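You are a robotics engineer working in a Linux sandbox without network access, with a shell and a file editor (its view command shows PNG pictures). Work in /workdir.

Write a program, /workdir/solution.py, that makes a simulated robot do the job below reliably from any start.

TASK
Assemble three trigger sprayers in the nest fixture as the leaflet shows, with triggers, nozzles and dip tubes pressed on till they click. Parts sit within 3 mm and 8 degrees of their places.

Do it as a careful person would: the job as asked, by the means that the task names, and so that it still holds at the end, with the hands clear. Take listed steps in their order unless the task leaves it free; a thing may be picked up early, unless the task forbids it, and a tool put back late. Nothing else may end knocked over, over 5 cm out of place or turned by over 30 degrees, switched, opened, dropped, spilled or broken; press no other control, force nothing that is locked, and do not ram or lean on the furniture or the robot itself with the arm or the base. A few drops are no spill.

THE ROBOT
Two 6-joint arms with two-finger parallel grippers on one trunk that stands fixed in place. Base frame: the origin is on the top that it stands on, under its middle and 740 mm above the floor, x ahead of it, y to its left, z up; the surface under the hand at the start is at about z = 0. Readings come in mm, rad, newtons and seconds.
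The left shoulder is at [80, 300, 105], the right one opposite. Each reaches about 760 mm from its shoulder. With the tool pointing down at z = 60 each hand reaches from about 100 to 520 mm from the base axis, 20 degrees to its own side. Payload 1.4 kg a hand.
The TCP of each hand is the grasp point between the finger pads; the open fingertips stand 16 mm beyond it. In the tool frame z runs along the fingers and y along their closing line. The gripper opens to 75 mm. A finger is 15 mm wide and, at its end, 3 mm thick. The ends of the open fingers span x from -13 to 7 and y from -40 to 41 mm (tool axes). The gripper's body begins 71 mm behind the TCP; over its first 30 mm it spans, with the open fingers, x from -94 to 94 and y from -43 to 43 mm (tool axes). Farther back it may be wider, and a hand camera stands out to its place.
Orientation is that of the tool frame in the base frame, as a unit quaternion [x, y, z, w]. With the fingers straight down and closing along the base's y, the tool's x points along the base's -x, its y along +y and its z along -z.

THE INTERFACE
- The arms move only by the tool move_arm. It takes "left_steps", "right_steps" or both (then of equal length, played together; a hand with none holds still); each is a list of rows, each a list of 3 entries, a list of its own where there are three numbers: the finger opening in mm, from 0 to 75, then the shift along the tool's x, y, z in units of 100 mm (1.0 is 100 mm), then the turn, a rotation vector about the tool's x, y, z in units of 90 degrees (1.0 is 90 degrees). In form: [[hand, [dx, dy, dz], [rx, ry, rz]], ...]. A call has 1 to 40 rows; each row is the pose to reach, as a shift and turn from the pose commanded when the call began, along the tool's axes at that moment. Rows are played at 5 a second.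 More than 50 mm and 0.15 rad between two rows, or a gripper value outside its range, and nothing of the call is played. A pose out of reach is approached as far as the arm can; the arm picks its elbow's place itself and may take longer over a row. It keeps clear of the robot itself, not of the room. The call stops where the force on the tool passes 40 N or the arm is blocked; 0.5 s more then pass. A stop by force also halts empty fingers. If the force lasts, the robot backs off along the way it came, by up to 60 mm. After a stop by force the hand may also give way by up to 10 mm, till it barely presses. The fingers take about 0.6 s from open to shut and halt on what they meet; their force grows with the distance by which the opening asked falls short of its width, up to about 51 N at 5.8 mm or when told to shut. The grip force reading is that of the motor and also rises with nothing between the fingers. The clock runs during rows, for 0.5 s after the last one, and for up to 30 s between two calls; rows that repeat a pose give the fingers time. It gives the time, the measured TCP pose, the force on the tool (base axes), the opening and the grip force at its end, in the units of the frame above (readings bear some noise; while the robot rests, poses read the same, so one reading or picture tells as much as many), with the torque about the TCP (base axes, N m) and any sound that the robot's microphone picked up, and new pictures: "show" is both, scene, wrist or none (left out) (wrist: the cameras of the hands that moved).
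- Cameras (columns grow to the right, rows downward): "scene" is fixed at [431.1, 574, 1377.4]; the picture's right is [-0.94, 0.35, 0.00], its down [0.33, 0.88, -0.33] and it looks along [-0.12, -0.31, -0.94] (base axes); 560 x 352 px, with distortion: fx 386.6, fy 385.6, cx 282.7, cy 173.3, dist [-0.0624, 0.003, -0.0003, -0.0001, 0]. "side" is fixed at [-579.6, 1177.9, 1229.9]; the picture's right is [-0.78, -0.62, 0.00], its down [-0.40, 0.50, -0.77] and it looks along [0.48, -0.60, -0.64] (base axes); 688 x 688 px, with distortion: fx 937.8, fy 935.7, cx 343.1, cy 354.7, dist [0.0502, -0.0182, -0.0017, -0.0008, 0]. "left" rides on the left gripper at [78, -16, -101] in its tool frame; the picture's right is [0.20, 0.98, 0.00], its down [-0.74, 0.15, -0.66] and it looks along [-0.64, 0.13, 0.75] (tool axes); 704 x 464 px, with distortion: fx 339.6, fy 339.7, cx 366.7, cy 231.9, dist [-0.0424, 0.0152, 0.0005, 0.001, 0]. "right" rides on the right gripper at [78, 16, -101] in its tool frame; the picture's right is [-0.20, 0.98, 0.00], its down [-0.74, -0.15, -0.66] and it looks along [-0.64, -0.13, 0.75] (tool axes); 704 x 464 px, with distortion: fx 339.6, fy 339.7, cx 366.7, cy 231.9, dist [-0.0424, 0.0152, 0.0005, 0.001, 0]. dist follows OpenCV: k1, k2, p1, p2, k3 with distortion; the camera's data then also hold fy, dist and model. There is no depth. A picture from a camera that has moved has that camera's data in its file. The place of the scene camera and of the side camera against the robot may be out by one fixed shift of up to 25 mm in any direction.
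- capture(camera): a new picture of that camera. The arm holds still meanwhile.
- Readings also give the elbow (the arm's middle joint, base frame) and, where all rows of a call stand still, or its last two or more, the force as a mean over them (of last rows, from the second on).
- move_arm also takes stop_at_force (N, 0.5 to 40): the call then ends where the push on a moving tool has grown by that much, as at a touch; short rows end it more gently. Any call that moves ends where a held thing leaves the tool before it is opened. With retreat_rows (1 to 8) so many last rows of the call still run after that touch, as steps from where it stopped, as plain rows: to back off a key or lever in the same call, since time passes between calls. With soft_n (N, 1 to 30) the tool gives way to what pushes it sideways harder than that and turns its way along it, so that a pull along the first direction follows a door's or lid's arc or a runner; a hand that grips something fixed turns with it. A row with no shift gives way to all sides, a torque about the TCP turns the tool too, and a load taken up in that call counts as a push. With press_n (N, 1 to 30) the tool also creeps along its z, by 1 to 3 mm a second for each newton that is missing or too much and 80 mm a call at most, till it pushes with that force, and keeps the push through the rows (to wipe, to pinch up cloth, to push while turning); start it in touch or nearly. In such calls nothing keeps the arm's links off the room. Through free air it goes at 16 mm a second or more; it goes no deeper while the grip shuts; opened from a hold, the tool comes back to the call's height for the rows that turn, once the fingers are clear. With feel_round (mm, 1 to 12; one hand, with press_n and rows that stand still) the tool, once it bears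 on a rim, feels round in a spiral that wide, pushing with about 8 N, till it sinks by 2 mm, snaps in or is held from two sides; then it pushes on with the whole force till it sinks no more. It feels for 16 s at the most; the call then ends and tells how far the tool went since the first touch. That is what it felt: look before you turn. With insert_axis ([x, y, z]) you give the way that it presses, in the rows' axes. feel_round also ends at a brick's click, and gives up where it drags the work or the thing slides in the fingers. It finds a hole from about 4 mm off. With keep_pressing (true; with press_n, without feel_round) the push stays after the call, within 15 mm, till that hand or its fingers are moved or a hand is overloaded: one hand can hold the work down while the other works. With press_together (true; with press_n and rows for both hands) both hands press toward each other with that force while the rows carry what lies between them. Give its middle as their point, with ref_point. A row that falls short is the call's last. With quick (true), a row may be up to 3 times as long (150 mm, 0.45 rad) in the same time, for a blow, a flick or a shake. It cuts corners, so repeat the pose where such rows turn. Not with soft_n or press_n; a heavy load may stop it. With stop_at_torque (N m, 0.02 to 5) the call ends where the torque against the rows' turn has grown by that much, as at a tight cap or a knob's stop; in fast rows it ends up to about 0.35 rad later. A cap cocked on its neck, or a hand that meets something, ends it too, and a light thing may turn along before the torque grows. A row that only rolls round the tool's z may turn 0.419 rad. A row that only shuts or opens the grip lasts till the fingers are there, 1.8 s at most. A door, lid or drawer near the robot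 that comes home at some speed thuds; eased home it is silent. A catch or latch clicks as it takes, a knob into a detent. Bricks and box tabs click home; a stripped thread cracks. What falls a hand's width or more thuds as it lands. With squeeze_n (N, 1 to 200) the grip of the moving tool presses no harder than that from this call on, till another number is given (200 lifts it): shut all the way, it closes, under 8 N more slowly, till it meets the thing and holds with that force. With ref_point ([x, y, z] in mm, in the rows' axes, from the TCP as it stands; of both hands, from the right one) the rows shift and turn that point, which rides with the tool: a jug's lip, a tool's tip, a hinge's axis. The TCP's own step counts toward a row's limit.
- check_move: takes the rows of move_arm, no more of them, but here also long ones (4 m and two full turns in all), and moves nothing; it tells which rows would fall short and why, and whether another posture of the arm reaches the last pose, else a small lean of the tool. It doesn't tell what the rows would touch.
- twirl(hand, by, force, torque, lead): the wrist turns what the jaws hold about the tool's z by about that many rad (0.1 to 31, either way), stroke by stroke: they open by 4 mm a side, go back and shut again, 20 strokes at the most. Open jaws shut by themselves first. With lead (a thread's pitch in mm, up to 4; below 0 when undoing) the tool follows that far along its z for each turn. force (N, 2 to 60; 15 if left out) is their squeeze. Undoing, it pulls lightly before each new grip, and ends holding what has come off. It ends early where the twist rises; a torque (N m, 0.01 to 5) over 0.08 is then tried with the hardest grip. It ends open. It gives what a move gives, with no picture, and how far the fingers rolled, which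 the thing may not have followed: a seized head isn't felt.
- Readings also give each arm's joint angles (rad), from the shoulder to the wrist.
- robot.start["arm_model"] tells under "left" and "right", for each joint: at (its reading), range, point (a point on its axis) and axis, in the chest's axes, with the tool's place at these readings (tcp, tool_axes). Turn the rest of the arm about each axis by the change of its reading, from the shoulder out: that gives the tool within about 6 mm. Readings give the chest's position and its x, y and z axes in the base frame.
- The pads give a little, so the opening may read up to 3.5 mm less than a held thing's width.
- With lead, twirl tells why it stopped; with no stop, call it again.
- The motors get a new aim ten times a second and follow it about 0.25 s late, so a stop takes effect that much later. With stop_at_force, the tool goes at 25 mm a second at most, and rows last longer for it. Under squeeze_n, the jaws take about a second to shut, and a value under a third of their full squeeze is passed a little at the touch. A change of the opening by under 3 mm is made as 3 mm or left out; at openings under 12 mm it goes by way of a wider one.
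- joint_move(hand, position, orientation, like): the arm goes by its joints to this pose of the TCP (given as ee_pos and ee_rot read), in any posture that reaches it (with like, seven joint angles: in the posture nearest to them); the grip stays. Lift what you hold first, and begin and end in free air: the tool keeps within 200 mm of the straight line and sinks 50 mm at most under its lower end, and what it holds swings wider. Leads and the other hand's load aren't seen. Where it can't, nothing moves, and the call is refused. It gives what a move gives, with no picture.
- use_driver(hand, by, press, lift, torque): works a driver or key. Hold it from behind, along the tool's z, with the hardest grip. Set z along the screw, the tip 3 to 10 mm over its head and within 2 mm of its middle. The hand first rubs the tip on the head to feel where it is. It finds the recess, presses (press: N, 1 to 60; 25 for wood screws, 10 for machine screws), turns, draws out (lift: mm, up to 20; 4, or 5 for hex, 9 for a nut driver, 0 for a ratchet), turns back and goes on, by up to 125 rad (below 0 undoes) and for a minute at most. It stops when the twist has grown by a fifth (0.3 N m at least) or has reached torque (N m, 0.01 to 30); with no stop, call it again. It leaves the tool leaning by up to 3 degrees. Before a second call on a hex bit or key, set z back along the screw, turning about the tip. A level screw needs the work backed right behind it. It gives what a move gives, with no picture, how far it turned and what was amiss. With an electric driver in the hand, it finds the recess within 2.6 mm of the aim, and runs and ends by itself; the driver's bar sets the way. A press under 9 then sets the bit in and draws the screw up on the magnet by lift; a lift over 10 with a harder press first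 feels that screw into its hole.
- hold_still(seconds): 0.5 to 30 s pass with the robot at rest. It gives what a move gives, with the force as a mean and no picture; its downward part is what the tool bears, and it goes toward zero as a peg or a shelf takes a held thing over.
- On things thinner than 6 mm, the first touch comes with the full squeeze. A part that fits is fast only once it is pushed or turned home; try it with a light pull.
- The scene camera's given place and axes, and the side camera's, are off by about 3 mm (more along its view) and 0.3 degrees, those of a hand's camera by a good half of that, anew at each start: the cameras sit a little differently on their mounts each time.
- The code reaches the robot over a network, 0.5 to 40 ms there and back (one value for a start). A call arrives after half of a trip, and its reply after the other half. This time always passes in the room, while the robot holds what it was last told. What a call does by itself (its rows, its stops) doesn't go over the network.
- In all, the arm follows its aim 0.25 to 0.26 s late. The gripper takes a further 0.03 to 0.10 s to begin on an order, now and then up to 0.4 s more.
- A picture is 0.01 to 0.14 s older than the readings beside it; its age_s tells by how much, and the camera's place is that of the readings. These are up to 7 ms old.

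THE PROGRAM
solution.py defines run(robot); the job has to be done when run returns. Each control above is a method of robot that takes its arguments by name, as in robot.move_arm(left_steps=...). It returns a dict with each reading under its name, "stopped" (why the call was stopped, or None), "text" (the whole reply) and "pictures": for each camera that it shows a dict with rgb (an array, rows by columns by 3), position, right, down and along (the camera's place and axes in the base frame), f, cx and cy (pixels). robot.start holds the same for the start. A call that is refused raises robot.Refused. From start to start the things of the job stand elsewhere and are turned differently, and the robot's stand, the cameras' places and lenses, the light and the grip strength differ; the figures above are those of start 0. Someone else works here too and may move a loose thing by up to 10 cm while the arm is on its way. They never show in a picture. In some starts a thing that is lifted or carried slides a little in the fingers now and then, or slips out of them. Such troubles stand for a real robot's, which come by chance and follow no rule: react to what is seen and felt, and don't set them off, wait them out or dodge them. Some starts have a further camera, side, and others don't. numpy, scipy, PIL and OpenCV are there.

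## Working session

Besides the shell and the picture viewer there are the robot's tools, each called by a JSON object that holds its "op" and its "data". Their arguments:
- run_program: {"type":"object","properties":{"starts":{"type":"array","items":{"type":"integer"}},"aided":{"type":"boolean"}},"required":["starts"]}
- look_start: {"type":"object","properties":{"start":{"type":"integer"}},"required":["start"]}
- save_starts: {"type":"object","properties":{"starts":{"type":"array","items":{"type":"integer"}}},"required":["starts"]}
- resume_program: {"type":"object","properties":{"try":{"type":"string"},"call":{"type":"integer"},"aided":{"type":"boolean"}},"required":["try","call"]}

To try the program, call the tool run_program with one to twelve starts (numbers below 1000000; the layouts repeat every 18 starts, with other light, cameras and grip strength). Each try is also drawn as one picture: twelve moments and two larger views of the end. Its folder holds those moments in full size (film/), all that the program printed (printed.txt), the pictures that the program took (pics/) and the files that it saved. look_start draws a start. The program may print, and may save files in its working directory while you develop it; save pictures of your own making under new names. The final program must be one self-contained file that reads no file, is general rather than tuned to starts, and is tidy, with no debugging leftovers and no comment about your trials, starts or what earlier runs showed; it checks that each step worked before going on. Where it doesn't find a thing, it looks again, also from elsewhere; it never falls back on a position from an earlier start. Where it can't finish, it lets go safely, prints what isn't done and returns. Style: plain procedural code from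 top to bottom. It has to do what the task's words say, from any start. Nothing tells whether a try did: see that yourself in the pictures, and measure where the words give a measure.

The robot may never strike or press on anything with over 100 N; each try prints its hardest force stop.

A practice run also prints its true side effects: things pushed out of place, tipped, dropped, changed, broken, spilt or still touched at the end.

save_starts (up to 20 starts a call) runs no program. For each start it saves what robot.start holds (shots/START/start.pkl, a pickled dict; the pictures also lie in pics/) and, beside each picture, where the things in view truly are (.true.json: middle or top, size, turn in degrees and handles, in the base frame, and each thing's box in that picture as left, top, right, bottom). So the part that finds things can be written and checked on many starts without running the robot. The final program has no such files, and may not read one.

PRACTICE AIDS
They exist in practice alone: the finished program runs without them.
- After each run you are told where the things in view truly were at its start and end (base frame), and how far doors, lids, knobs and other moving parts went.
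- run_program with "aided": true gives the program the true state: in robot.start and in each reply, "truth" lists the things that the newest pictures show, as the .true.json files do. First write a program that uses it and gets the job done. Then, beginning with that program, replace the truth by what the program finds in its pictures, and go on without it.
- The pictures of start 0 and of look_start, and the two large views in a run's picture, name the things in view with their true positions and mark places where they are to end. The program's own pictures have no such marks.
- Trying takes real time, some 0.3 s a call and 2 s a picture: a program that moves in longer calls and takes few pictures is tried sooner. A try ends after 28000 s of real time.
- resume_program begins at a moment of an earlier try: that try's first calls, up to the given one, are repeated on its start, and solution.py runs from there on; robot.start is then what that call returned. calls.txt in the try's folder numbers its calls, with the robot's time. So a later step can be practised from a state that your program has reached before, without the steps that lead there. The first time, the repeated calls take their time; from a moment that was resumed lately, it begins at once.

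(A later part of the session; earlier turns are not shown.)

```bash
cd /workdir && cat src/a_geom.py src/b_models.py src/c_arm.py
```

```text
"""Assemble three trigger sprayers in the nest fixture.

The hand cameras find the fixture, the trays and the loose parts by fitting edge
models to their pictures; the same fits calibrate the arms. Each part is then
picked, turned or passed on by way of the table where need be, lined up with its
seat by sight, pressed home and checked. Lengths are in mm, angles in rad, and a
pose is a 4 x 4 matrix.
"""
from types import SimpleNamespace as Record

import cv2
import numpy as np
from scipy.spatial import ConvexHull
from scipy.spatial.transform import Rotation

DEG = np.pi / 180
X, Y, Z = 0, 1, 2


# ---------------------------------------------------------------- poses

def turn(axis, angle):
    """Poses that turn by the given angles about one of the three axes."""
    angle = np.asarray(angle, float)
    i, j = (axis + 1) % 3, (axis + 2) % 3
    T = np.zeros(angle.shape + (4, 4)) + np.eye(4)
    T[..., i, i] = T[..., j, j] = np.cos(angle)
    T[..., j, i] = np.sin(angle)
    T[..., i, j] = -np.sin(angle)
    return T


def shift(x=0.0, y=0.0, z=0.0):
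    T = np.zeros(np.broadcast(x, y, z).shape + (4, 4)) + np.eye(4)
    T[..., X, 3], T[..., Y, 3], T[..., Z, 3] = x, y, z
    return T


def inv(T):
    out = T.copy()
    out[..., :3, :3] = np.swapaxes(T[..., :3, :3], -1, -2)
    out[..., :3, 3:] = -out[..., :3, :3] @ T[..., :3, 3:]
    return out


def apply(T, points):
    return np.asarray(points) @ np.swapaxes(T[..., :3, :3], -1, -2) + T[..., None, :3, 3]


def length(v):
    return np.linalg.norm(v, axis=-1)


def unit(v):
    return v / np.maximum(length(v), 1e-9)[..., None]


def spin(twist):
    """Poses that turn by the given rotation vectors."""
    twist = np.asarray(twist, float)
    angle = length(twist)[..., None, None]
    K = np.zeros(twist.shape[:-1] + (4, 4))
    K[..., (Z, X, Y), (Y, Z, X)] = unit(twist)
    K = K - np.swapaxes(K, -1, -2)
    return np.eye(4) + np.sin(angle) * K + (1 - np.cos(angle)) * K @ K


def nudge(T, step):
    """T shifted by step[:3] and turned about its own origin by step[3:]."""
    step = np.asarray(step, float)
    out = spin(step[..., 3:]) @ T
    out[..., :3, 3] = T[..., :3, 3] + step[..., :3]
    return out


def angle_between(A, B):
    return np.arccos(np.clip(((A * B)[..., :3, :3].sum((-1, -2)) - 1) / 2, -1, 1))


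def gap(A, B):
    """The step that nudges B onto A."""
    R = A[..., :3, :3] @ np.swapaxes(B[..., :3, :3], -1, -2)
    axis = (R - np.swapaxes(R, -1, -2))[..., (Z, X, Y), (Y, Z, X)]
    angle = np.arctan2(length(axis), np.trace(R, axis1=-2, axis2=-1) - 1)
    return np.concatenate([(A - B)[..., :3, 3], unit(axis) * angle[..., None]], -1)


def spread(mm, rad):
    return np.repeat([mm, rad], 3)


# ---------------------------------------------------------------- shapes

def rect(x0, x1, y0, y1, z):
    return [(x0, y0, z), (x1, y0, z), (x1, y1, z), (x0, y1, z)]


def square(x, y, half, z):
    return rect(x - half, x + half, y - half, y + half, z)


def box(x0, x1, y0, y1, z0, z1):
    return rect(x0, x1, y0, y1, z0) + rect(x0, x1, y0, y1, z1)


def ring(x, y, z, radius, axis=Z, count=24):
    angles = np.arange(count) * 2 * np.pi / count
    return [(x + a, y + b, z) if axis == Z else (x, y + a, z + b)
            for a, b in zip(radius * np.sin(angles), radius * np.cos(angles))]


def depth_in(planes, points):
    return -(points @ planes[:, :3].T + planes[:, 3]).max(-1)


def shape(solids, marks=(), step=1.5, bulk=(), most=200):
    """A union of convex solids, with points sampled along its edges.

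    A mark is an outline drawn on a face: (corners, the face's normal, shade), where
    the shade is 1 if it is darker inside, -1 if lighter and 0 if either. Bulk is
    roughly known: it takes room and hides things, but gives no edges.
    """
    solids = [np.array(s, float) for s in [*solids, *bulk]]
    hulls = [ConvexHull(s) for s in solids]
    planes = [h.equations[np.unique(h.equations.round(3) + 0.0, axis=0, return_index=True)[1]]
              for h in hulls]
    edges = []
    for k, hull in enumerate(hulls[:len(hulls) - len(bulk)]):
        for i, corners in enumerate(hull.points[hull.simplices]):
            for c, j in enumerate(hull.neighbors[i]):
                n1, n2 = hull.equations[i, :3], hull.equations[j, :3]
                if j > i and n1 @ n2 < 0.9995:
                    edges.append((corners[c - 1], corners[c - 2], n1, n2, n1 @ n2 < 0.94, k, 0))
    for corners, normal, shade in marks:
        A = np.array(corners, float)
        sense = np.sign(np.cross(A[1] - A[0], A[2] - A[1]) @ normal)
        edges += [(a, b, normal, normal, True, -1, shade * sense)
                  for a, b in zip(A, np.roll(A, -1, 0))]
    rows = []
    for a, b, n1, n2, *rest in edges:
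        count = min(max(1, round(length(b - a) / step)), most)
        rows += [(*(a + (b - a) * (i + 0.5) / count), *(b - a) / count, *n1, *n2, *rest)
                 for i in range(count)]
    rows = np.array(rows)
    P, N1, N2, owner = rows[:, :3], rows[:, 6:9], rows[:, 9:12], rows[:, 13]

    def filled(points):
        return np.any([(depth_in(p, points) > 0) & (owner != k) for k, p in enumerate(planes)], 0)

    keep = ~(filled(P + 0.1 * N1 - 0.02 * N2) & filled(P + 0.1 * N2 - 0.02 * N1))
    for A, B in ((N1, N2), (N2, N1)):
        beyond = P + 0.3 * unit(B - A * (A * B).sum(1, keepdims=True))
        keep &= ~filled(beyond - 0.12 * A) | filled(beyond + 0.12 * A)
    rows = rows[keep | (owner < 0)]
    corners = np.vstack(solids)
    middle = (corners.min(0) + corners.max(0)) / 2
    return Record(solids=solids, planes=planes, corners=corners, middle=middle,
                  radius=length(corners - middle).max(), points=rows[:, :3], along=rows[:, 3:6],
                  n1=rows[:, 6:9], n2=rows[:, 9:12], sharp=rows[:, 12] > 0, mark=rows[:, 13] < 0,
                  shade=rows[:, 14])


TIP = 15.5                      # the fingertips' place along the tool's z
FINGER = np.array([             # z, back, front, inner face, outer face
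    [TIP, -5.95, 6.1, -0.09, 2.85], [-11.1, -29.1, 6.1, 0.75, 7.65],
    [-42, -57, 6.5, 2.83, 20.3], [-52, -68, 6.6, 3.5, 23.5], [-70, -94, 6.6, 3.5, 23.5]])


def finger_shape(side):
    levels = [rect(back, front, side * inner, side * outer, z)
              for z, back, front, inner, outer in FINGER]
    form = shape([a + b for a, b in zip(levels, levels[1:])])
    form.sharp[:] = False
    form.n1[form.points[:, Z] < -41] = 0
    return form


NEST_PITCH, PLATE = 85.0, 16.0


def pockets(pitch, floor):
    solids = []
    for y in (-pitch, 0, pitch):
        near, far = y - 21.55, y + 21.55
        solids += [box(-34.4, -15.8, near, far, floor, floor + 14),
                   box(27.2, 36, near, far, floor, floor + 33.7)
                   + rect(30.2, 36, near, far, floor + 37.7)]
        solids += [box(-15.8, 27.2, y + s * 14.63, y + s * 21.55, floor, floor + 14.8)
                   + rect(-15.8, 27.2, y + s * 16.6, y + s * 21.55, floor + 16.8) for s in (-1, 1)]
    return solids


def plate(x, y, top, bevel):
    return (box(-x, x, -y, y, bevel, top - bevel)
            + box(bevel - x, x - bevel, bevel - y, y - bevel, 0, top))


def fixture_shape():
    bolts = [ring(x, y, PLATE, 6, count=6) + ring(x, y, PLATE + 3.4, 6, count=6)
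             for x in (-36.5, 36.5) for y in (-128, 128)]
    return shape([plate(48.55, 140.05, PLATE, 2.1)] + pockets(NEST_PITCH, PLATE) + bolts, step=3)


def lathe(axis, x, z, *steps):
    """A round solid from pairs of (place along the axis, radius)."""
    return sum((ring(x, 0, at, r) if axis == Z else ring(at, 0, z, r, X) for at, r in steps), [])


def body_tray_shape():
    return shape([plate(44.2, 102, 6, 1.5)], step=3, bulk=[
        box(*span, y - 24, y + 24, 6, top)
        for y in (-66, 0, 66) for span, top in (((-36, 26), 23.5), ((26, 38), 44.5))])


def rack_shape():
    return shape([plate(58, 75, 6, 1.2)] + [box(x - 2.8, x + 2.8, y - 7.8, y + 7.8, 6, 21.5)
                                            for x in (-34.8, 34.8) for y in (-48, 0, 48)], step=3)


def parts_tray_shape():
    solids = [plate(85, 100, 8, 1.7)]
    for y in (-62, 0, 62):
        solids += [lathe(Z, 60, 0, (8, 2.9), (12, 2.9)) + np.array([0, y, 0]),
                   box(7.5, 16.5, y - 4.5, y + 4.5, 8, 17), box(-68.6, -51.4, y - 8.6, y + 8.6, 8, 12),
                   box(-8.3, -5.7, y - 5.7, y + 5.7, 8, 16.3)]
    return shape(solids, step=3)


def leaflet_shape():
    """The leaning card, from the middle of its lower edge."""
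    return shape([rect(0, 3, -210, 210, 1) + rect(148, 151, -210, 210, 265),
                  box(0, 192, -210, 210, 0, 1)], step=6)


def stand_shape():
    """The robot's mast and the feet of its arms."""
    return shape([lathe(Z, 0, 0, (0, 50), (38, 50))], bulk=[
        box(-40, 35, -32, 32, 38, 90), rect(-40, 25, -25, 25, 90) + rect(-150, -60, -25, 25, 400),
        *[box(25, 95, y - 100, y + 100, 0, 1.5) for y in (-300, 300)],
        *[ring(60, y, 0, 36) + ring(66, y, 140, 46) for y in (-300, 300)]])


POST, BORE, COLLAR = 3.57, -14.46, 30.0     # a body's x of post and bore, and z of its collar


def body_shape():
    solids = [rect(-10.9, 16.3, -10, 10, 0) + rect(-11.9, 17.3, -13.5, 13.5, 4)
              + box(-18, 20.96, -13.5, 13.5, 7.5, 33.7),
              rect(-6.1, 20.96, -13.5, 13.5, 33.7) + rect(-5.2, 17.07, -11.57, 11.57, 46.9),
              square(POST, 0, 4.95, 46.9) + square(POST, 0, 4.95, 58.3)
              + square(POST, 0, 3.56, 59.8),
              lathe(Z, POST, 0, (59.8, 3.6), (68.3, 3.6), (70.25, 2.55)),
              lathe(Z, BORE, 0, (33.7, 7.22), (49.15, 7.22)),
              lathe(X, 0, COLLAR, (-41.9, 14.0), (-41.1, 15.42), (-25.35, 15.42))]
    return shape(solids, [(ring(BORE, 0, 49.15, 5.02), (0, 0, 1), 1),
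                          (ring(-41.9, 0, COLLAR, 3.6, X), (-1, 0, 0), 1)],
                 bulk=[box(-25.35, -18, -5.5, 5.5, 23, 35)])


def piston_shape():
    return shape([lathe(Z, 0, 0, (0, 3.3), (1.2, 4.8), (20, 4.8))],
                 [(ring(0, 0, 20, 1.85, count=12), (0, 0, 1), 1)], 1.0)


def trigger_shape():
    ribs = [[(x, y, z) for y in (-8.33, 8.33) for z in heights] for x, heights in zip(
        np.linspace(-8.33, -37.55, 5),
        ((8.3, 12.28), (8.66, 11.5), (10.34, 13.5), (14.5, 17.7), (21.4, 25)))]
    hub = square(0, 0, 8.33, 0) + square(0, 0, 8.33, 12.28)
    return shape([hub] + [a + b for a, b in zip(ribs, ribs[1:])],
                 [(square(0, 0, 5.22, 12.28), (0, 0, 1), 0), (square(0, 0, 6.4, 0), (0, 0, -1), 0)],
                 1.2)


def nozzle_shape():
    return shape([square(0, 0, 8.5, 0) + square(0, 0, 8.5, 13.14) + square(0, 0, 6.6, 15.63)],
                 [(ring(0, 0, 15.7, 2.96), (0, 0, 1), -1), (square(0, 0, 4.8, 0), (0, 0, -1), 1)], 1.0)


def tube_shape():
    return shape([lathe(X, 0, 0, (-108, 1.92), (-21.06, 1.92)),
                  lathe(X, 0, 0, (-21.06, 3.9), (-19.56, 5.92), (-8.66, 5.92)),
                  lathe(X, 0, 0, (-8.66, 3.05), (-0.9, 3.05), (0, 1.9))], most=14)


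VIOLET = ("trigger", "nozzle")
TRAYS = ("parts tray", "rack", "body tray")
CLEAR_ROWS = 0.78               # the gripper's body fills a hand picture below this share

SHAPES = {"finger+": finger_shape(1), "finger-": finger_shape(-1), "fixture": fixture_shape(),
          "body": body_shape(), "piston": piston_shape(), "trigger": trigger_shape(),
          "nozzle": nozzle_shape(), "tube": tube_shape(), "body tray": body_tray_shape(),
          "rack": rack_shape(), "parts tray": parts_tray_shape(), "leaflet": leaflet_shape(),
          "stand": stand_shape()}


# ---------------------------------------------------------------- the arms

UPPER_ARM, FOREARM, WRIST, ELBOW_BEND = 264.0, 252.24, 73.9, 0.24017
JOINT_MIN = np.array([-2.583, -1.536, 0.035, -1.536, 0.035, -2.059])
JOINT_MAX = np.array([2.583, 2.059, 3.054, 1.536, 3.107, 2.059])
FRICTION = np.array([1.0, 2.5, 3.0, 8.0, 8.0, 9.0]) * 1e-3      # rad by which a joint trails
STIFFNESS = np.array([250, 300, 350, 17, 15, 10]) * 1e3         # N mm per rad


def links(arm, q):
    """Frames of the six joints and of the tool."""
    q = np.moveaxis(np.asarray(q, float), -1, 0)
    s = arm.side
    steps = (shift(60, 300 * s, 104.9) @ turn(Z, -s * q[0]),
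             shift(20) @ turn(Y, q[1]),
             shift(z=UPPER_ARM) @ turn(Y, q[2] - ELBOW_BEND),
             shift(z=FOREARM) @ turn(Y, q[3] + ELBOW_BEND),
             shift(z=WRIST) @ turn(X, -s * (q[4] - np.pi / 2)),
             turn(Z, -s * q[5]),
             shift(44, 0, 166.4))
    frames = [steps[0]]
    for step in steps[1:]:
        frames.append(frames[-1] @ step)
    return frames


def tool_at(arm, q):
    return links(arm, q)[-1]


def joints_for(arm, T):
    """Joint angles for tool poses; nan where the arm is too short."""
    s = arm.side
    wrist = (shift(-60, -300 * s, -104.9) @ T @ shift(-44, 0, -166.4))[..., :3, 3]
    swing = np.arctan2(wrist[..., Y], wrist[..., X])
    M = turn(Z, -swing) @ T
    dip = np.arctan2(M[..., X, Z], M[..., Z, Z]) % (2 * np.pi)
    out = np.hypot(wrist[..., X], wrist[..., Y]) - 20 - WRIST * np.sin(dip)
    up = wrist[..., Z] - WRIST * np.cos(dip)
    fold = (out ** 2 + up ** 2 - UPPER_ARM ** 2 - FOREARM ** 2) / (2 * UPPER_ARM * FOREARM)
    elbow = np.arccos(np.where(np.abs(fold) < 0.97, fold, np.nan))
    lean = np.arctan2(out, up) - np.arctan2(FOREARM * np.sin(elbow),
                                            UPPER_ARM + FOREARM * np.cos(elbow))
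    return np.stack([-s * swing, lean, elbow + ELBOW_BEND, dip - lean - elbow - ELBOW_BEND,
                     np.pi / 2 + s * np.arcsin(np.clip(M[..., Y, Z], -1, 1)),
                     -s * np.arctan2(M[..., Y, X], M[..., Y, Y])], -1)


def leeway(q):
    """How far the joints stay from their limits."""
    return np.nan_to_num(np.minimum(q - JOINT_MIN, JOINT_MAX - q).min(-1), nan=-1.0)


def jacobian(arm, q, point=None):
    frames = links(arm, q)
    point = frames[-1][:3, 3] if point is None else point
    s = arm.side
    axes = np.array([sign * F[:3, k] for F, k, sign
                     in zip(frames, (Z, Y, Y, Y, X, Z), (-s, 1, 1, 1, -s, -s))])
    return np.vstack([np.cross(axes, point - np.array(frames[:6])[:, :3, 3]).T, axes.T])


def error_terms(arm, q, way):
    """How the true joint angles depart from those read: offsets, sag, gain and backlash."""
    frames = links(arm, q)
    weight = -0.013 * jacobian(arm, q, (frames[5] @ shift(z=15))[:3, 3])[Z]
    weight[:3] -= 0.010 * jacobian(arm, q, (frames[2] + frames[3])[:3, 3] / 2)[Z, :3]
    weight[:2] -= 0.006 * jacobian(arm, q, frames[2][:3, 3])[Z, :2]
    weight[3:] = -0.007 * jacobian(arm, q, (frames[5] @ shift(z=60))[:3, 3])[Z, 3:]
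    return np.hstack([np.eye(6), np.diag(weight - [0, 8, 5, 0, 0, 0]),
                      np.diag(q - [0, 0.3, 1.6, 1.0, 1.57, 0]), np.diag(way), np.zeros((6, 6))])


ERROR_UNITS = np.concatenate([np.full(24, DEG), spread(1, DEG)])
ERROR_MEAN = ERROR_UNITS * np.ravel([       # offset, sag, gain, backlash; the pose of the base
    [0, 0.75, -0.2, 0, 0, 0], [0, 0.04, 0.13, 0.85, 0.55, 0], [0, -0.05, -0.07, -0.06, -0.45, 0],
    [-0.11, -0.03, -0.01, -0.04, -0.06, -0.04], [-0.2, 0, 0.9, 0, -0.95, 0]])
ERROR_SPREAD = ERROR_UNITS * np.ravel([
    [0.5, 0.4, 0.5, 2.5, 2.5, 3.5], [0.01, 0.03, 0.04, 0.2, 0.15, 0.01], [0.1] * 6,
    [0.02] * 6, [1.0, 1.0, 0.7, 0.3, 0.4, 0.01]])


def base_pose(arm, error):
    """Where the arm truly stands, given that its readings are zeroed on the first pose."""
    tip = tool_at(arm, arm.first + error @ arm.first_terms.T)[..., :3, 3]
    return (nudge(shift(*tool_at(arm, arm.first)[:3, 3]), error[..., -6:])
            @ shift(*np.moveaxis(-tip, -1, 0)))


def set_error(arm, error):
    arm.error, arm.base = error, base_pose(arm, error)


def true_joints(arm):
    return arm.q + error_terms(arm, arm.q, arm.way) @ arm.error


def read_joints(arm, true, way):
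    """The readings at which the joints truly stand at the given angles."""
    return true - error_terms(arm, true - arm.error[:6], way) @ arm.error


def hand_at(arm, true):
    return arm.base @ tool_at(arm, true)


def reach(arm, T):
    """True joint angles for true tool poses."""
    return joints_for(arm, inv(arm.base) @ T)


def hand_now(arm):
    return hand_at(arm, true_joints(arm))


def reported_pose(reply, name):
    T = shift(*reply[name + "_ee_pos"])
    T[:3, :3] = Rotation.from_quat(reply[name + "_ee_rot"]).as_matrix()
    return T


def take_readings(arm, reply):
    """Merge the joint and pose readings, which are each a little noisy."""
    q = np.delete(np.array(reply[arm.name + "_joint angles"], float), 2)
    noise = spread(0.15, 0.0008)
    J = jacobian(arm, q) / noise[:, None]
    miss = gap(reported_pose(reply, arm.name), tool_at(arm, q)) / noise
    arm.q = q + np.linalg.solve(J.T @ J + np.eye(6) / 0.0007 ** 2, J.T @ miss)
    arm.width = float(reply[arm.name + "_width"])
    arm.force = np.array(reply.get(arm.name + "_mean force", reply[arm.name + "_wrist_force"]))


def new_arm(name, side, start):
    arm = Record(name=name, side=side, way=np.zeros(6), bias=np.zeros(6), opening=75.0,
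                 parked=False, load=None)
    take_readings(arm, start)
    arm.aim = tool_at(arm, arm.q)
    arm.mount = inv(arm.aim) @ camera_pose(start["pictures"][name])
    arm.first, arm.first_terms = arm.q, error_terms(arm, arm.q, arm.way)
    set_error(arm, ERROR_MEAN)
    return arm


def posture(arm, swing, out, up, lean, roll=0):
    """Joint angles for a hand swung outward, leaning away and rolled by so many degrees."""
    q = joints_for(arm, shift(60 + out, 300 * arm.side, up) @ turn(Y, np.pi - lean * DEG))
    return q + np.array([-swing, 0, 0, 0, 0, roll]) * DEG


def play(job, arm, aims, **options):
    """Command a run of joint angles, one a row. False if the robot cut it short."""
    poses = tool_at(arm, np.clip(aims, JOINT_MIN + 0.004, JOINT_MAX - 0.004))
    rows = []
    for before, after in zip([arm.aim, *poses], poses):
        step = gap(after, before)
        parts = int(max(length(step[:3]) / 49, length(step[3:]) / 0.147)) + 1
        rows += [nudge(before, step * (k + 1) / parts) for k in range(parts)]
    for first in range(0, len(rows), 40):
        chunk = rows[first:first + 40]
        steps = [gap(inv(arm.aim) @ T, np.eye(4)) for T in chunk]
        reply = job.robot.move_arm(**options, **{arm.name + "_steps": [
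            [float(arm.opening), (s[:3] / 100).tolist(), (s[3:] / (90 * DEG)).tolist()]
            for s in steps]})
        before = arm.q
        take_readings(arm, reply)
        arm.way = np.clip(arm.way + (arm.q - before) / 0.002, -1, 1)
        job.clicks += "click" in reply["text"]
        if reply["stopped"] or "out of reach" in reply["text"]:
            line = np.array([nudge(A, gap(B, A) * u) for A, B in zip([arm.aim, *chunk], chunk)
                             for u in np.linspace(0, 1, 25)])
            miss = (line - tool_at(arm, arm.q)) * [100, 100, 100, 1]
            arm.aim = line[np.argmin((miss ** 2).sum((1, 2)))]
            if length(gap(arm.aim, tool_at(arm, arm.q)) / spread(10, 0.06)) > 1:
                arm.aim = tool_at(arm, arm.q)
            return False
        arm.aim = chunk[-1]
    return True


def follow(job, arm, route, pace=40.0, rest=2, **options):
    """Move through true joint angles at up to pace mm a row, allowing for friction."""
    points, way = [arm.q], arm.way
    for before, after in zip([true_joints(arm), *route], route):
        moving = np.abs(after - before) > 0.0004
        way = np.where(moving, np.sign(after - before), way)
        points.append(np.where(moving, read_joints(arm, after, way), points[-1]))
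    lag = joints_for(arm, arm.aim) - arm.q - arm.bias
    aims = [points[0] + lag + arm.bias]
    for before, after in zip(points, points[1:]):
        lag = np.where(after == before, lag, np.clip(lag + 3 * (after - before), -FRICTION, FRICTION))
        aims += list(np.linspace(aims[-1], after + lag + arm.bias, 9)[1:])
    poses = tool_at(arm, aims)
    steps = np.array([gap(B, A) for A, B in zip(poses, poses[1:])])
    run = np.cumsum([0, *np.maximum(length(steps[:, :3]), 320 * length(steps[:, 3:])) + 1e-6])
    count = int(run[-1] / pace) + 2
    speed = np.minimum(1, np.minimum(np.arange(count), np.arange(count)[::-1]) * 0.5 + 0.5)
    marks = np.concatenate([np.cumsum(speed) / speed.sum(), np.ones(rest)]) * run[-1]
    done = play(job, arm, np.transpose([np.interp(marks, run, a) for a in np.transpose(aims)]),
                **options)
    if done and run[-1] > 60:
        arm.bias += 0.5 * np.clip(points[-1] - arm.q, -0.03, 0.03)
    return done


def set_fingers(job, arm, opening, rows=2, **options):
    arm.opening = float(np.clip(opening, 0, 75))
    return play(job, arm, [joints_for(arm, arm.aim)] * rows, **options)



def glide(job, arm, T, pace=15.0, **options):
    """Move the hand to a pose in a straight line."""
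    now = hand_now(arm)
    step = gap(T, now)
    shares = np.linspace(0, 1, int(length(step[:3]) / 12) + 2)[1:]
    route = reach(arm, nudge(now, shares[:, None] * step))
    return leeway(route).min() > -0.05 and follow(job, arm, route, pace, **options)


def settle(job, arm, T, point, within=0.35):
    """Bring a point of the hand to where the pose has it, by the three stiff joints alone."""
    for _ in range(4):
        q, now = true_joints(arm), apply(hand_now(arm), [point])[0]
        miss = apply(T, [point])[0] - now
        note("settle", miss)
        if length(miss) < within:
            return
        J = jacobian(arm, q, apply(inv(arm.base), [now])[0])
        step = np.linalg.solve(J[:3, :3], miss * min(1, 6 / length(miss)))
        follow(job, arm, [q + [*step, 0, 0, 0]], rest=0)
        arm.bias[:3] += 0.5 * np.clip(step - (true_joints(arm) - q)[:3], -0.003, 0.003)
```

```bash
cd /workdir && cat src/d_see.py src/e_space.py
```

```text
# ---------------------------------------------------------------- pictures

BLUR = 0.25                     # pixels by which a whole outline may seem to swell or shrink


def new_thing(kind, pose, mm=10.0, rad=0.2):
    """A thing's pose is fitted about its home, to which it is held as firmly as told."""
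    return Record(kind=kind, shape=SHAPES[kind], pose=pose, home=pose, nest=None, level=False,
                  firm=np.diag(spread(mm, rad) ** -2.0), by_colour="finger" not in kind)


def fingers_at(tool, width):
    return [new_thing(kind, tool @ shift(y=side * width / 2), 1e-3, 1e-5)
            for kind, side in (("finger+", 1), ("finger-", -1))]


def camera_pose(raw):
    T = shift(*raw["position"])
    T[:3, :3] = Rotation.from_matrix(
        np.transpose([raw["right"], raw["down"], raw["along"]])).as_matrix()
    return T


def colour_maps(rgb, clear):
    """How much each pixel looks like each material, judged against the table's blue."""
    logs = np.log(cv2.GaussianBlur(rgb.astype(np.float32), (0, 0), 1.1) + 8)
    samples = logs[clear][::7]
    hue = 2 * samples[:, 0] - 1.4 * samples[:, 1] - 0.6 * samples[:, 2]
    table = samples[hue < np.percentile(hue, 3) + 0.16]
    red, green, blue = np.moveaxis(logs - np.median(table, 0), 2, 0)
    warm, tint = red - blue, (red + blue) / 2 - green

    def ramp(values, low, high):
        return np.clip((values - low) / (high - low), 0, 1)

    solid = ramp(warm + 2.5 * tint, 0.08, 0.28)
    pale = ramp(tint, 0.02, 0.045) * ramp(green - warm, -0.7, -0.5)
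    cream = ramp(warm - 3 * tint, 0.34, 0.44) * ramp(green, -0.8, -0.5)
    light = solid * ramp(tint, 0.2, 0.12) * np.max([pale, cream, ramp(green, 0.15, 0.35)], 0)
    maps = {"solid": solid, "violet": ramp(tint, 0.12, 0.36), "light": light}
    return {name: (255 * values).astype(np.uint8) for name, values in maps.items()}


def new_view(arm, raw):
    smooth = cv2.GaussianBlur(raw["rgb"].astype(np.float32), (0, 0), 0.7)
    gx = cv2.Scharr(smooth, cv2.CV_32F, 1, 0).astype(np.int16)
    gy = cv2.Scharr(smooth, cv2.CV_32F, 0, 1).astype(np.int16)
    view = Record(arm=arm, q=arm.q, width=arm.width, terms=error_terms(arm, arm.q, arm.way),
                  rgb=raw["rgb"], gx=gx, gy=gy, grain=max(np.median(length(gx[::4, ::4])), 12.0),
                  size=np.array(raw["rgb"].shape[1::-1]), centre=np.array([raw["cx"], raw["cy"]]),
                  focal=np.array([raw["f"], raw.get("fy", raw["f"])]),
                  lens=np.array(raw.get("dist", np.zeros(5)), float))
    place_camera(view)
    view.clear = ~silhouette(view, own_fingers(view), 4)
    view.clear[int(CLEAR_ROWS * view.size[1]):] = False
    view.colours = colour_maps(view.rgb, view.clear)
    return view


def cameras_at(arm, views, errors):
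    """Where the arm's model has the views' cameras, for each row of errors."""
    q = np.array([view.q + errors @ view.terms.T for view in views])
    return base_pose(arm, errors) @ tool_at(arm, q) @ arm.mount


def place_camera(view):
    view.pose = view.home = cameras_at(view.arm, [view], view.arm.error)[0]
    J = jacobian(view.arm, view.q, view.home[:3, 3])
    view.firm = np.linalg.inv(J @ J.T * 0.0012 ** 2 + np.diag(spread(0.2, 0.0007) ** 2))


def project(view, points):
    """Pixels of points that are given in the camera's frame."""
    z = np.maximum(points[..., Z], 1.0)
    x, y = np.clip(points[..., X] / z, -1.6, 1.6), np.clip(points[..., Y] / z, -1.6, 1.6)
    k1, k2, p1, p2, k3 = view.lens
    r = x * x + y * y
    gain = 1 + r * (k1 + r * (k2 + r * k3)) + 2 * (p1 * y + p2 * x)
    return np.stack([x * gain + p2 * r, y * gain + p1 * r], -1) * view.focal + view.centre


def pixels(view, points):
    return project(view, apply(inv(view.pose), points))


def rays(view, spots):
    K = np.diag([*view.focal, 1.0])
    K[:2, 2] = view.centre
    flat = cv2.undistortPoints(np.array(spots, float).reshape(-1, 1, 2), K, view.lens)[:, 0]
    return unit(np.column_stack([flat, np.ones(len(flat))]))


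def value_at(image, spots):
    """The image's values at the given pixels; zero outside it."""
    u, v = np.rint(spots[..., 0]).astype(int), np.rint(spots[..., 1]).astype(int)
    inside = (u >= 0) & (u < image.shape[1]) & (v >= 0) & (v < image.shape[0])
    return image[v * inside, u * inside] * inside


def silhouette(view, things, grow=0):
    mask = np.zeros(view.size[::-1], np.uint8)
    for thing in things:
        for solid in thing.shape.solids:
            points = apply(inv(view.pose) @ thing.pose, solid)
            if len(points) <= 16:
                points = np.linspace(points, points[:, None], 9).reshape(-1, 3)
            points = points[np.abs(points[:, :2]).max(1) < 1.6 * points[:, Z]]
            if len(points):
                outline = cv2.convexHull(np.rint(16 * project(view, points)).astype(np.int32))
                cv2.fillConvexPoly(mask, outline, 1, cv2.LINE_8, 4)
    return cv2.dilate(mask, None, iterations=grow) > 0


def own_fingers(view):
    return fingers_at(view.pose @ inv(view.arm.mount), view.width)


def hidden(thing, eye, points, slack):
    """Which points lie behind the thing, shrunk by slack, as seen from the eye."""
    back = inv(thing.pose)
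    eye = apply(back, [eye])[0]
    lines = apply(back, points) - eye
    out = np.zeros(len(points), bool)
    centre = thing.shape.middle - eye
    nearest = lines * np.clip(lines @ centre / (lines ** 2).sum(1), 0, 1)[:, None]
    near = np.flatnonzero(length(nearest - centre) < thing.shape.radius + 2)
    for planes in thing.shape.planes if len(near) else ():
        rate = lines[near] @ planes[:, :3].T
        rate[np.abs(rate) < 1e-9] = 1e-9
        t = -(planes[:, :3] @ eye + planes[:, 3] + slack) / rate
        out[near] |= np.where(rate < 0, t, 0).max(1) < np.where(rate > 0, t, 1).min(1).clip(max=1)
    return out


def facing(view, thing):
    """How squarely the two faces beside each edge sample look at the camera."""
    form = thing.shape
    toward = unit((inv(thing.pose) @ view.pose)[:3, 3] - form.points)
    return (toward * form.n1).sum(1), (toward * form.n2).sum(1)


def visible_edges(view, thing, others):
    """Indices of the thing's edge samples that should show in the picture."""
    form = thing.shape
    a, b = facing(view, thing)
    index = np.flatnonzero((a * b < 0) | (form.sharp & (np.minimum(a, b) > 0.12)))
    spots = pixels(view, apply(thing.pose, form.points[index]))
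    index = index[((spots > 3) & (spots < view.size * [1, CLEAR_ROWS] - 4)).all(1)]
    for other in [thing] + [o for o in others if o is not thing]:
        if len(index):
            points = apply(thing.pose, form.points[index])
            index = index[~hidden(other, view.pose[:3, 3], points, 0.15)]
    return index


def find_edges(view, thing, others, scope):
    """The picture's strongest edges within scope pixels of each visible edge sample.

    A wide search goes by the outline of the thing's colour alone, which is never ambiguous.
    """
    form = thing.shape
    index = visible_edges(view, thing, others)
    wide = scope > 3.5 and thing.by_colour
    if wide and len(index):
        eye = view.pose[:3, 3]
        beside = apply(thing.pose, form.points[index] + 0.8 * (form.n1 + form.n2)[index])
        behind = beside + 300 * unit(beside - eye)
        alike = [o for o in [thing, *others] if o.kind in VIOLET or thing.kind not in VIOLET]
        index = index[~np.any([hidden(o, eye, behind, 0) for o in alike], 0)]
    if len(index) < 10:
        return None
    spots = pixels(view, apply(thing.pose, form.points[index]))
    ahead = pixels(view, apply(thing.pose, (form.points + form.along)[index])) - spots
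    along = unit(ahead)
    across = along[:, ::-1] * [-1, 1]
    offsets = np.arange(-scope - 0.5, scope + 0.6, 0.5)
    probe = (spots[:, None] + offsets[:, None] * across[:, None]).astype(np.float32)
    beyond = pixels(view, apply(thing.pose, (form.points + form.n1 + form.n2)[index])) - spots
    side = np.sign((across * beyond).sum(1))
    if wide:
        outward = (across * side[:, None])[:, None]
        colour = view.colours["violet" if thing.kind in VIOLET else "solid"]
        power = sum(share * cv2.remap(colour, (probe + far * outward).astype(np.float32), None,
                                      cv2.INTER_LINEAR, borderMode=cv2.BORDER_REPLICATE)
                    for far, share in ((-2, 1.0), (-0.7, 1.0), (0.7, -1.0), (2, -1.0), (4, -0.5)))
        power, skew, grain = np.maximum(power, 0), 0, 35
    else:
        gx, gy = (cv2.remap(g, probe, None, cv2.INTER_CUBIC) for g in (view.gx, view.gy))
        rise = gx * across[:, 0, None, None] + gy * across[:, 1, None, None]
        skew = length(gx * along[:, 0, None, None] + gy * along[:, 1, None, None])[:, 1:-1]
        power, grain = length(rise) * (rise.sum(2) * form.shade[index, None] >= 0), view.grain
    left, mid, right = power[:, :-2], power[:, 1:-1], power[:, 2:]
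    peaks = np.where((mid >= left) & (mid > right) & (skew < 0.5 * mid), mid, 0)
    offsets = offsets[1:-1] + 0.25 * (left - right) / np.minimum(left - 2 * mid + right, -1e-6)
    best = np.argsort(-peaks, 1)[:, :3]
    peaks, offsets = np.take_along_axis(peaks, best, 1), np.take_along_axis(offsets, best, 1)
    peaks = peaks * (peaks > np.maximum(2.2 * grain, 0.3 * peaks[:, :1]))
    span = np.minimum(length(ahead) / 3, 1)
    return Record(view=view, thing=thing, index=index, spots=spots, across=across, span=span,
                  offsets=np.where(peaks > 0, offsets, 1e3),
                  outline=side * (np.prod(facing(view, thing), 0)[index] < 0),
                  weights=span[:, None] * peaks ** 2 / (peaks ** 2 + (7 * grain) ** 2))


def edge_misses(found):
    """For each sample: pixels to the nearest edge, its weight, and the slope in space."""
    view = found.view
    points = apply(found.thing.pose, found.thing.shape.points[found.index])
    seen = apply(inv(view.pose), points)
    misses = ((project(view, seen) - found.spots) * found.across).sum(1)[:, None] - found.offsets
    pick = np.arange(len(points)), np.abs(misses).argmin(1)
    flat = found.across * view.focal / seen[:, Z:]
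    slope = np.column_stack([flat, -(flat * seen[:, :2]).sum(1) / seen[:, Z]])
    return misses[pick], found.weights[pick], slope @ view.pose[:3, :3].T, points


def in_sight(view, thing):
    x, y, z = apply(inv(view.pose) @ thing.pose, [thing.shape.middle])[0]
    size = thing.shape.radius
    return (abs(x) < 1.2 * z + 1.6 * size and -0.8 * z - 1.3 * size < y < 0.45 * z + 1.1 * size
            and length([x, y, z]) < 500 + size)


def all_edges(views, things, others, scope):
    found = []
    for view in views:
        around = list({id(t): t for t in [*things, *others] if in_sight(view, t)}.values())
        around += own_fingers(view)
        found += [find_edges(view, t, around, scope) for t in things if in_sight(view, t)]
    return [f for f in found if f]


def adjust(views, things, scopes, others=(), arms=(), steady=False):
    """Fit the things' poses to the pictures, with the given arms' errors and the cameras' poses.

    Steady cameras stay where they are.
    """
    nodes = [*views, *things]
    slot = {id(node): np.arange(6) + 6 * k for k, node in enumerate(nodes)}
    count = len(ERROR_MEAN)
    slot.update({id(arm): np.arange(count) + 6 * len(nodes) + count * k
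                 for k, arm in enumerate(arms)})
    size = 6 * len(nodes) + count * len(arms)
    before = [view.pose for view in views]
    for scope in scopes:
        edges = all_edges(views, things, others, scope)
        for scale in (scope / 2, scope / 3, scope / 4):
            terms, slopes = [], {}
            for arm in arms:
                terms.append((slot[id(arm)], np.eye(count), (arm.error - ERROR_MEAN) / ERROR_SPREAD))
                own = [view for view in views if view.arm is arm]
                trials = arm.error + 0.01 * ERROR_SPREAD * np.eye(count + 1, count, -1)
                for view, cameras in zip(own, cameras_at(arm, own, trials)):
                    view.home = cameras[0]
                    slopes[id(view)] = gap(cameras[1:], cameras[0]).T / 0.01
            for k, node in enumerate(nodes):
                columns, J = slot[id(node)], np.eye(6)
                if id(node) in slopes:
                    columns = np.concatenate([columns, slot[id(node.arm)]])
                    J = np.hstack([J, -slopes[id(node)]])
                root = np.linalg.cholesky(node.firm).T
                home = before[k] if steady and k < len(views) else node.home
                terms.append((columns, root @ J, root @ gap(node.pose, home)))
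            for found in edges:
                miss, weight, slope, points = edge_misses(found)
                weight = weight / (1 + (miss / scale) ** 2) ** 2
                root = np.sqrt(weight * 30 / (30 + weight.sum())) / max(0.4 * scale, 0.25)
                J = np.hstack([slope, np.cross(points - found.thing.pose[:3, 3], slope),
                               -slope, -np.cross(points - found.view.pose[:3, 3], slope)])
                rows = np.column_stack([J, miss]) * root[:, None]
                swell = BLUR * found.outline * root + 1e-9
                rows -= np.outer(swell, swell @ rows) * (1 - (1 + swell @ swell) ** -0.5) / (
                    swell @ swell)
                terms.append((np.concatenate([slot[id(found.thing)], slot[id(found.view)]]),
                              rows[:, :-1], rows[:, -1]))
            H, b = np.zeros((size, size)), np.zeros(size)
            for columns, J, miss in terms:
                H[np.ix_(columns, columns)] += J.T @ J
                b[columns] += J.T @ miss
            step = -np.linalg.solve(H, b)
            for node in nodes:
                node.pose = nudge(node.pose, step[slot[id(node)]])
            for arm in arms:
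                set_error(arm, arm.error + ERROR_SPREAD * step[slot[id(arm)]])
    for view, pose in zip(views, before if steady else ()):
        view.pose = pose


def edge_share(views, thing, others=()):
    """The share of the thing's visible edges that the pictures bear out, and how many show."""
    hits = total = 0.0
    for found in all_edges(views, [thing], others, 1.5):
        hits += found.span @ (np.abs(found.offsets).min(1) < 0.9)
        total += found.span.sum()
    return hits / max(total, 1e-9), total


# ---------------------------------------------------------------- calibration

def fit_mount(arm, views):
    """Find how the camera sits on the hand from the outlines of its own fingers."""
    given = arm.mount
    firm = np.diag(spread(4, 0.003) ** -2.0)
    for scope in (14, 9, 5, 3, 2):
        edges = []
        for view in views:
            local = Record(**{**vars(view), "pose": arm.mount})
            fingers = fingers_at(np.eye(4), view.width)
            edges += [find_edges(local, finger, fingers, scope) for finger in fingers]
        for scale in (scope / 2, scope / 3, scope / 4):
            H, b = firm.copy(), firm @ gap(arm.mount, given)
            for found in filter(None, edges):
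                found.view.pose = arm.mount
                miss, weight, slope, points = edge_misses(found)
                weight = weight / (1 + (miss / scale) ** 2) ** 2 / (2 * scale) ** 2
                J = -np.hstack([slope, np.cross(points - arm.mount[:3, 3], slope)])
                H += J.T @ (J * weight[:, None])
                b += J.T @ (miss * weight)
            arm.mount = nudge(arm.mount, -np.linalg.solve(H, b))


def rough_calibration(arm, views):
    """Find the joint offsets at which the lines of sight to matched features meet."""
    sift = cv2.SIFT_create(900, contrastThreshold=0.015)
    features = []
    for view in views:
        clear = cv2.erode(view.clear.astype(np.uint8), None, iterations=6)
        keys, looks = sift.detectAndCompute(view.rgb, clear)
        features.append((rays(view, [k.pt for k in keys]), looks) if len(keys) > 8 else None)
    pairs = []
    for i, j in zip(*np.triu_indices(len(views), 1)):
        if features[i] and features[j]:
            matches = cv2.BFMatcher().knnMatch(features[i][1], features[j][1], 2)
            matches = [m for m, second in matches if m.distance < 0.75 * second.distance]
            pairs += [(i, j, *features[i][0][m.queryIdx], *features[j][0][m.trainIdx],
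                       min(1, 20 / len(matches))) for m in matches]
    if len(pairs) < 40:
        return
    pairs = np.array(pairs)
    first, second = pairs[:, :2].astype(int).T
    for scale in np.geomspace(0.06, 0.002, 24):
        trials = arm.error + 0.01 * ERROR_SPREAD * np.eye(7, len(ERROR_MEAN), -1)
        cameras = cameras_at(arm, views, trials)
        a = np.einsum("nkij,nj->kni", cameras[first, :, :3, :3], pairs[:, 2:5])
        b = np.einsum("nkij,nj->kni", cameras[second, :, :3, :3], pairs[:, 5:8])
        base = np.swapaxes(unit(cameras[second, :, :3, 3] - cameras[first, :, :3, 3]), 0, 1)
        misses = (np.cross(a, base) * b).sum(2) / np.hypot(
            length(np.cross(a, base)), length(np.cross(b, base)) + 1e-6)
        J = (misses[1:] - misses[0]) / 0.01
        weight = pairs[:, 8] / (1 + (misses[0] / scale) ** 2) ** 2 / (2 * scale) ** 2
        step = np.zeros(len(ERROR_MEAN))
        step[:6] = np.linalg.solve(J * weight @ J.T + np.eye(6), J @ (misses[0] * weight)
                                   + ((arm.error - ERROR_MEAN) / ERROR_SPREAD)[:6])
        set_error(arm, arm.error - step * ERROR_SPREAD)
    for view in views:
        place_camera(view)

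# ---------------------------------------------------------------- keeping clear

MAP_CORNER, MAP_SIZE = np.array([-300, -800]), np.array([1200, 1800])
MARGINS = (1.5, 3, 6, 13)       # sideways room that the height maps allow for
LEVERS = np.array([300, 300, 300, 150, 120, 60])    # about how far each joint moves the hand
PARKED = (65, 230, 165, 10)


def skin(solid, spacing):
    """Points spread over the faces and edges of a convex solid."""
    hull = ConvexHull(np.array(solid, float))
    mix = np.array([(a, b, 24 - a - b) for a in range(25) for b in range(25 - a)]) / 24
    points = (mix @ hull.points[hull.simplices]).reshape(-1, 3)
    planes = np.unique(hull.equations.round(2) + 0.0, axis=0, return_index=True)[1]
    faces = np.abs(points @ hull.equations[planes, :3].T + hull.equations[planes, 3]) < 0.01
    points, kept = points[np.argsort(-faces.sum(1), kind="stable")], []
    while len(points):
        kept.append(points[0])
        points = points[length(points - points[0]) > spacing]
    return np.array(kept)


def finger_skin():
    levels = [rect(back, front, inner, outer, z) for z, back, front, inner, outer in FINGER]
    return np.vstack([levels[0], skin(levels[0] + levels[1], 5), skin(levels[1] + levels[4], 10)])


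FINGER_SKIN = finger_skin()
PALM_SKIN = np.vstack([skin(box(-96, 12, -47, 47, -100, -60), 14),
                       skin(box(-80, -8, -36, 36, -200, -100), 20),
                       skin(box(10, 72, -28, 28, -128, -108), 16),
                       skin(box(70, 102, -32, 32, -126, -93), 12)])
BALL = unit(np.array(box(-1, 1, -1, 1, -1, 1) + ring(0, 0, 0, 1, count=4) + [(0, 0, -1)]))


def height_map(things):
    """The height of the tallest thing over each square mm of the table."""
    heights = np.zeros(MAP_SIZE, np.uint8)
    for thing in things:
        for solid, planes in zip(thing.shape.solids, thing.shape.planes):
            cells = apply(thing.pose, solid)[:, :2] - MAP_CORNER
            low, high = np.clip([cells.min(0), cells.max(0) + 2], 0, MAP_SIZE).astype(int)
            x, y = np.ogrid[low[X]:high[X], low[Y]:high[Y]]
            top, bottom = 255.0, -1.0
            for a, b, c, d in planes @ inv(thing.pose):
                z = (0.3 - d - a * (x + MAP_CORNER[X]) - b * (y + MAP_CORNER[Y]))
                if c > -1e-3:
                    top = np.minimum(top, z / max(c, 1e-3))
                else:
                    bottom = np.maximum(bottom, z / c)
            patch = heights[low[X]:high[X], low[Y]:high[Y]]
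            patch[:] = np.maximum(patch, np.where(top >= np.minimum(bottom, 255), top, 0))
    return heights


def obstacles(job, without=None):
    """Height maps of all that is known, widened by each of the margins."""
    heights = np.maximum(job.floor, height_map([p for p in job.parts if p is not without]))
    return np.array([cv2.dilate(heights, (np.hypot(*np.ogrid[-13:14, -13:14]) <= margin)
                                .astype(np.uint8)) for margin in MARGINS])


def cells_of(points):
    cells = np.clip((points[..., :2] - MAP_CORNER + 0.5).astype(int), 0, MAP_SIZE - 1)
    return cells[..., X], cells[..., Y]


def headroom(maps, arm, q, opening, load=None):
    """How far the hand stays above things, for each row of joint angles and each margin."""
    frames = [arm.base @ frame for frame in links(arm, q)]
    fingers = FINGER_SKIN + np.reshape(opening, (-1, 1, 1)) * [0, 0.5, 0]
    fine = apply(frames[6], np.hstack([fingers, fingers * [1, -1, 1]]))
    fine[..., Z] -= np.tile(np.interp(FINGER_SKIN[:, Z], (-60, TIP), (3, 0)), 2)
    if load is not None:
        fine = np.hstack([fine, apply(frames[6], load)])
    coarse = np.hstack([apply(frames[6], PALM_SKIN)]
                       + [frames[k][:, None, :3, 3] + 42 * BALL for k in (3, 4)])
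    here, there = cells_of(fine), cells_of(coarse)
    rooms = np.minimum([(fine[..., Z] - heights[here]).min(1) for heights in maps], np.repeat(
        [(coarse[..., Z] - heights[there]).min(1) - 2 for heights in maps[2:]], 2, 0))
    local = apply(inv(frames[1]) @ frames[6], PALM_SKIN[::2])
    local[..., Z] -= np.clip(local[..., Z], 0, UPPER_ARM)
    return np.where(length(local).min(1) > 48, rooms, -99).T


def way_cost(maps, arm, stops, opening, load, ends):
    """The length of a way through joint angles, plus a toll where it comes close to things."""
    size = np.abs(np.diff(stops, axis=0)) @ LEVERS
    q = np.vstack([np.linspace(a, b, int(s / 16) + 2) for a, b, s in zip(stops, stops[1:], size)])
    tools = hand_at(arm, q)
    apart = np.min([length(gap(tools, end) * spread(1, 100)) for end in ends], 0)
    room = headroom(maps, arm, q, opening, load)[np.arange(len(q)), np.digitize(apart, (8, 20, 45))]
    return size.sum() + 1000 * max(0, (np.minimum(0.25 * apart, 14) - room).max())


def raised(arm, q):
    """Postures above the given one and nearer to the shoulder."""
    T = hand_at(arm, q)
    foot = shift(60, 300 * arm.side) @ turn(Z, -arm.side * q[0])
    out, _, z = (inv(foot) @ T)[:3, 3]
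    level = foot @ turn(Y, np.pi - np.array([20, 45]) * DEG) @ turn(Z, -arm.side * q[5])
    options = []
    for pull, height in ((0, z + 35), (0, 115), (40, 125), (0, 150), (100, 150), (out - 260, 165)):
        poses = np.array([T, *level])
        poses[:, :3, 3] = T[:3, 3] - pull * foot[:3, X] + [0, 0, max(0, height - z)]
        options += [option for option in reach(arm, poses) if leeway(option) > 0.08][:2]
    return options


def travel(job, arm, goal, opening=None):
    """Go to the given joint angles round whatever stands in the way, with the other arm parked."""
    for other in job.arms:
        if other is not arm:
            park(job, other)
    maps = obstacles(job)
    start = true_joints(arm)
    arm.opening = arm.opening if opening is None else opening
    load = arm.load and apply(arm.load.held, arm.load.shape.points[::8])
    common = max(arm.opening, arm.width), load, hand_at(arm, [start, goal])
    best = way_cost(maps, arm, [start, goal], *common), [goal]
    if best[0] > np.abs(goal - start) @ LEVERS + 1:
        ups, downs = ([(0, end)] + [(way_cost(maps, arm, [end, q], *common), q)
                                    for q in raised(arm, end)] for end in (start, goal))
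        ways = [(a + b, np.abs(up - down) @ LEVERS, up, down) for a, up in ups for b, down in downs]
        for cost, size, up, down in sorted(ways, key=lambda way: way[0] + way[1]):
            if cost + size < best[0]:
                cost += way_cost(maps, arm, [up, down], *common)
                best = min(best, (cost, [up, down, goal]), key=lambda way: way[0])
    note("travel", arm.name, round(best[0]), len(best[1]))
    arm.parked = False
    return follow(job, arm, best[1])


def park(job, arm):
    if not arm.parked:
        arm.parked = True
        travel(job, arm, posture(arm, *PARKED))
        arm.parked = True
```

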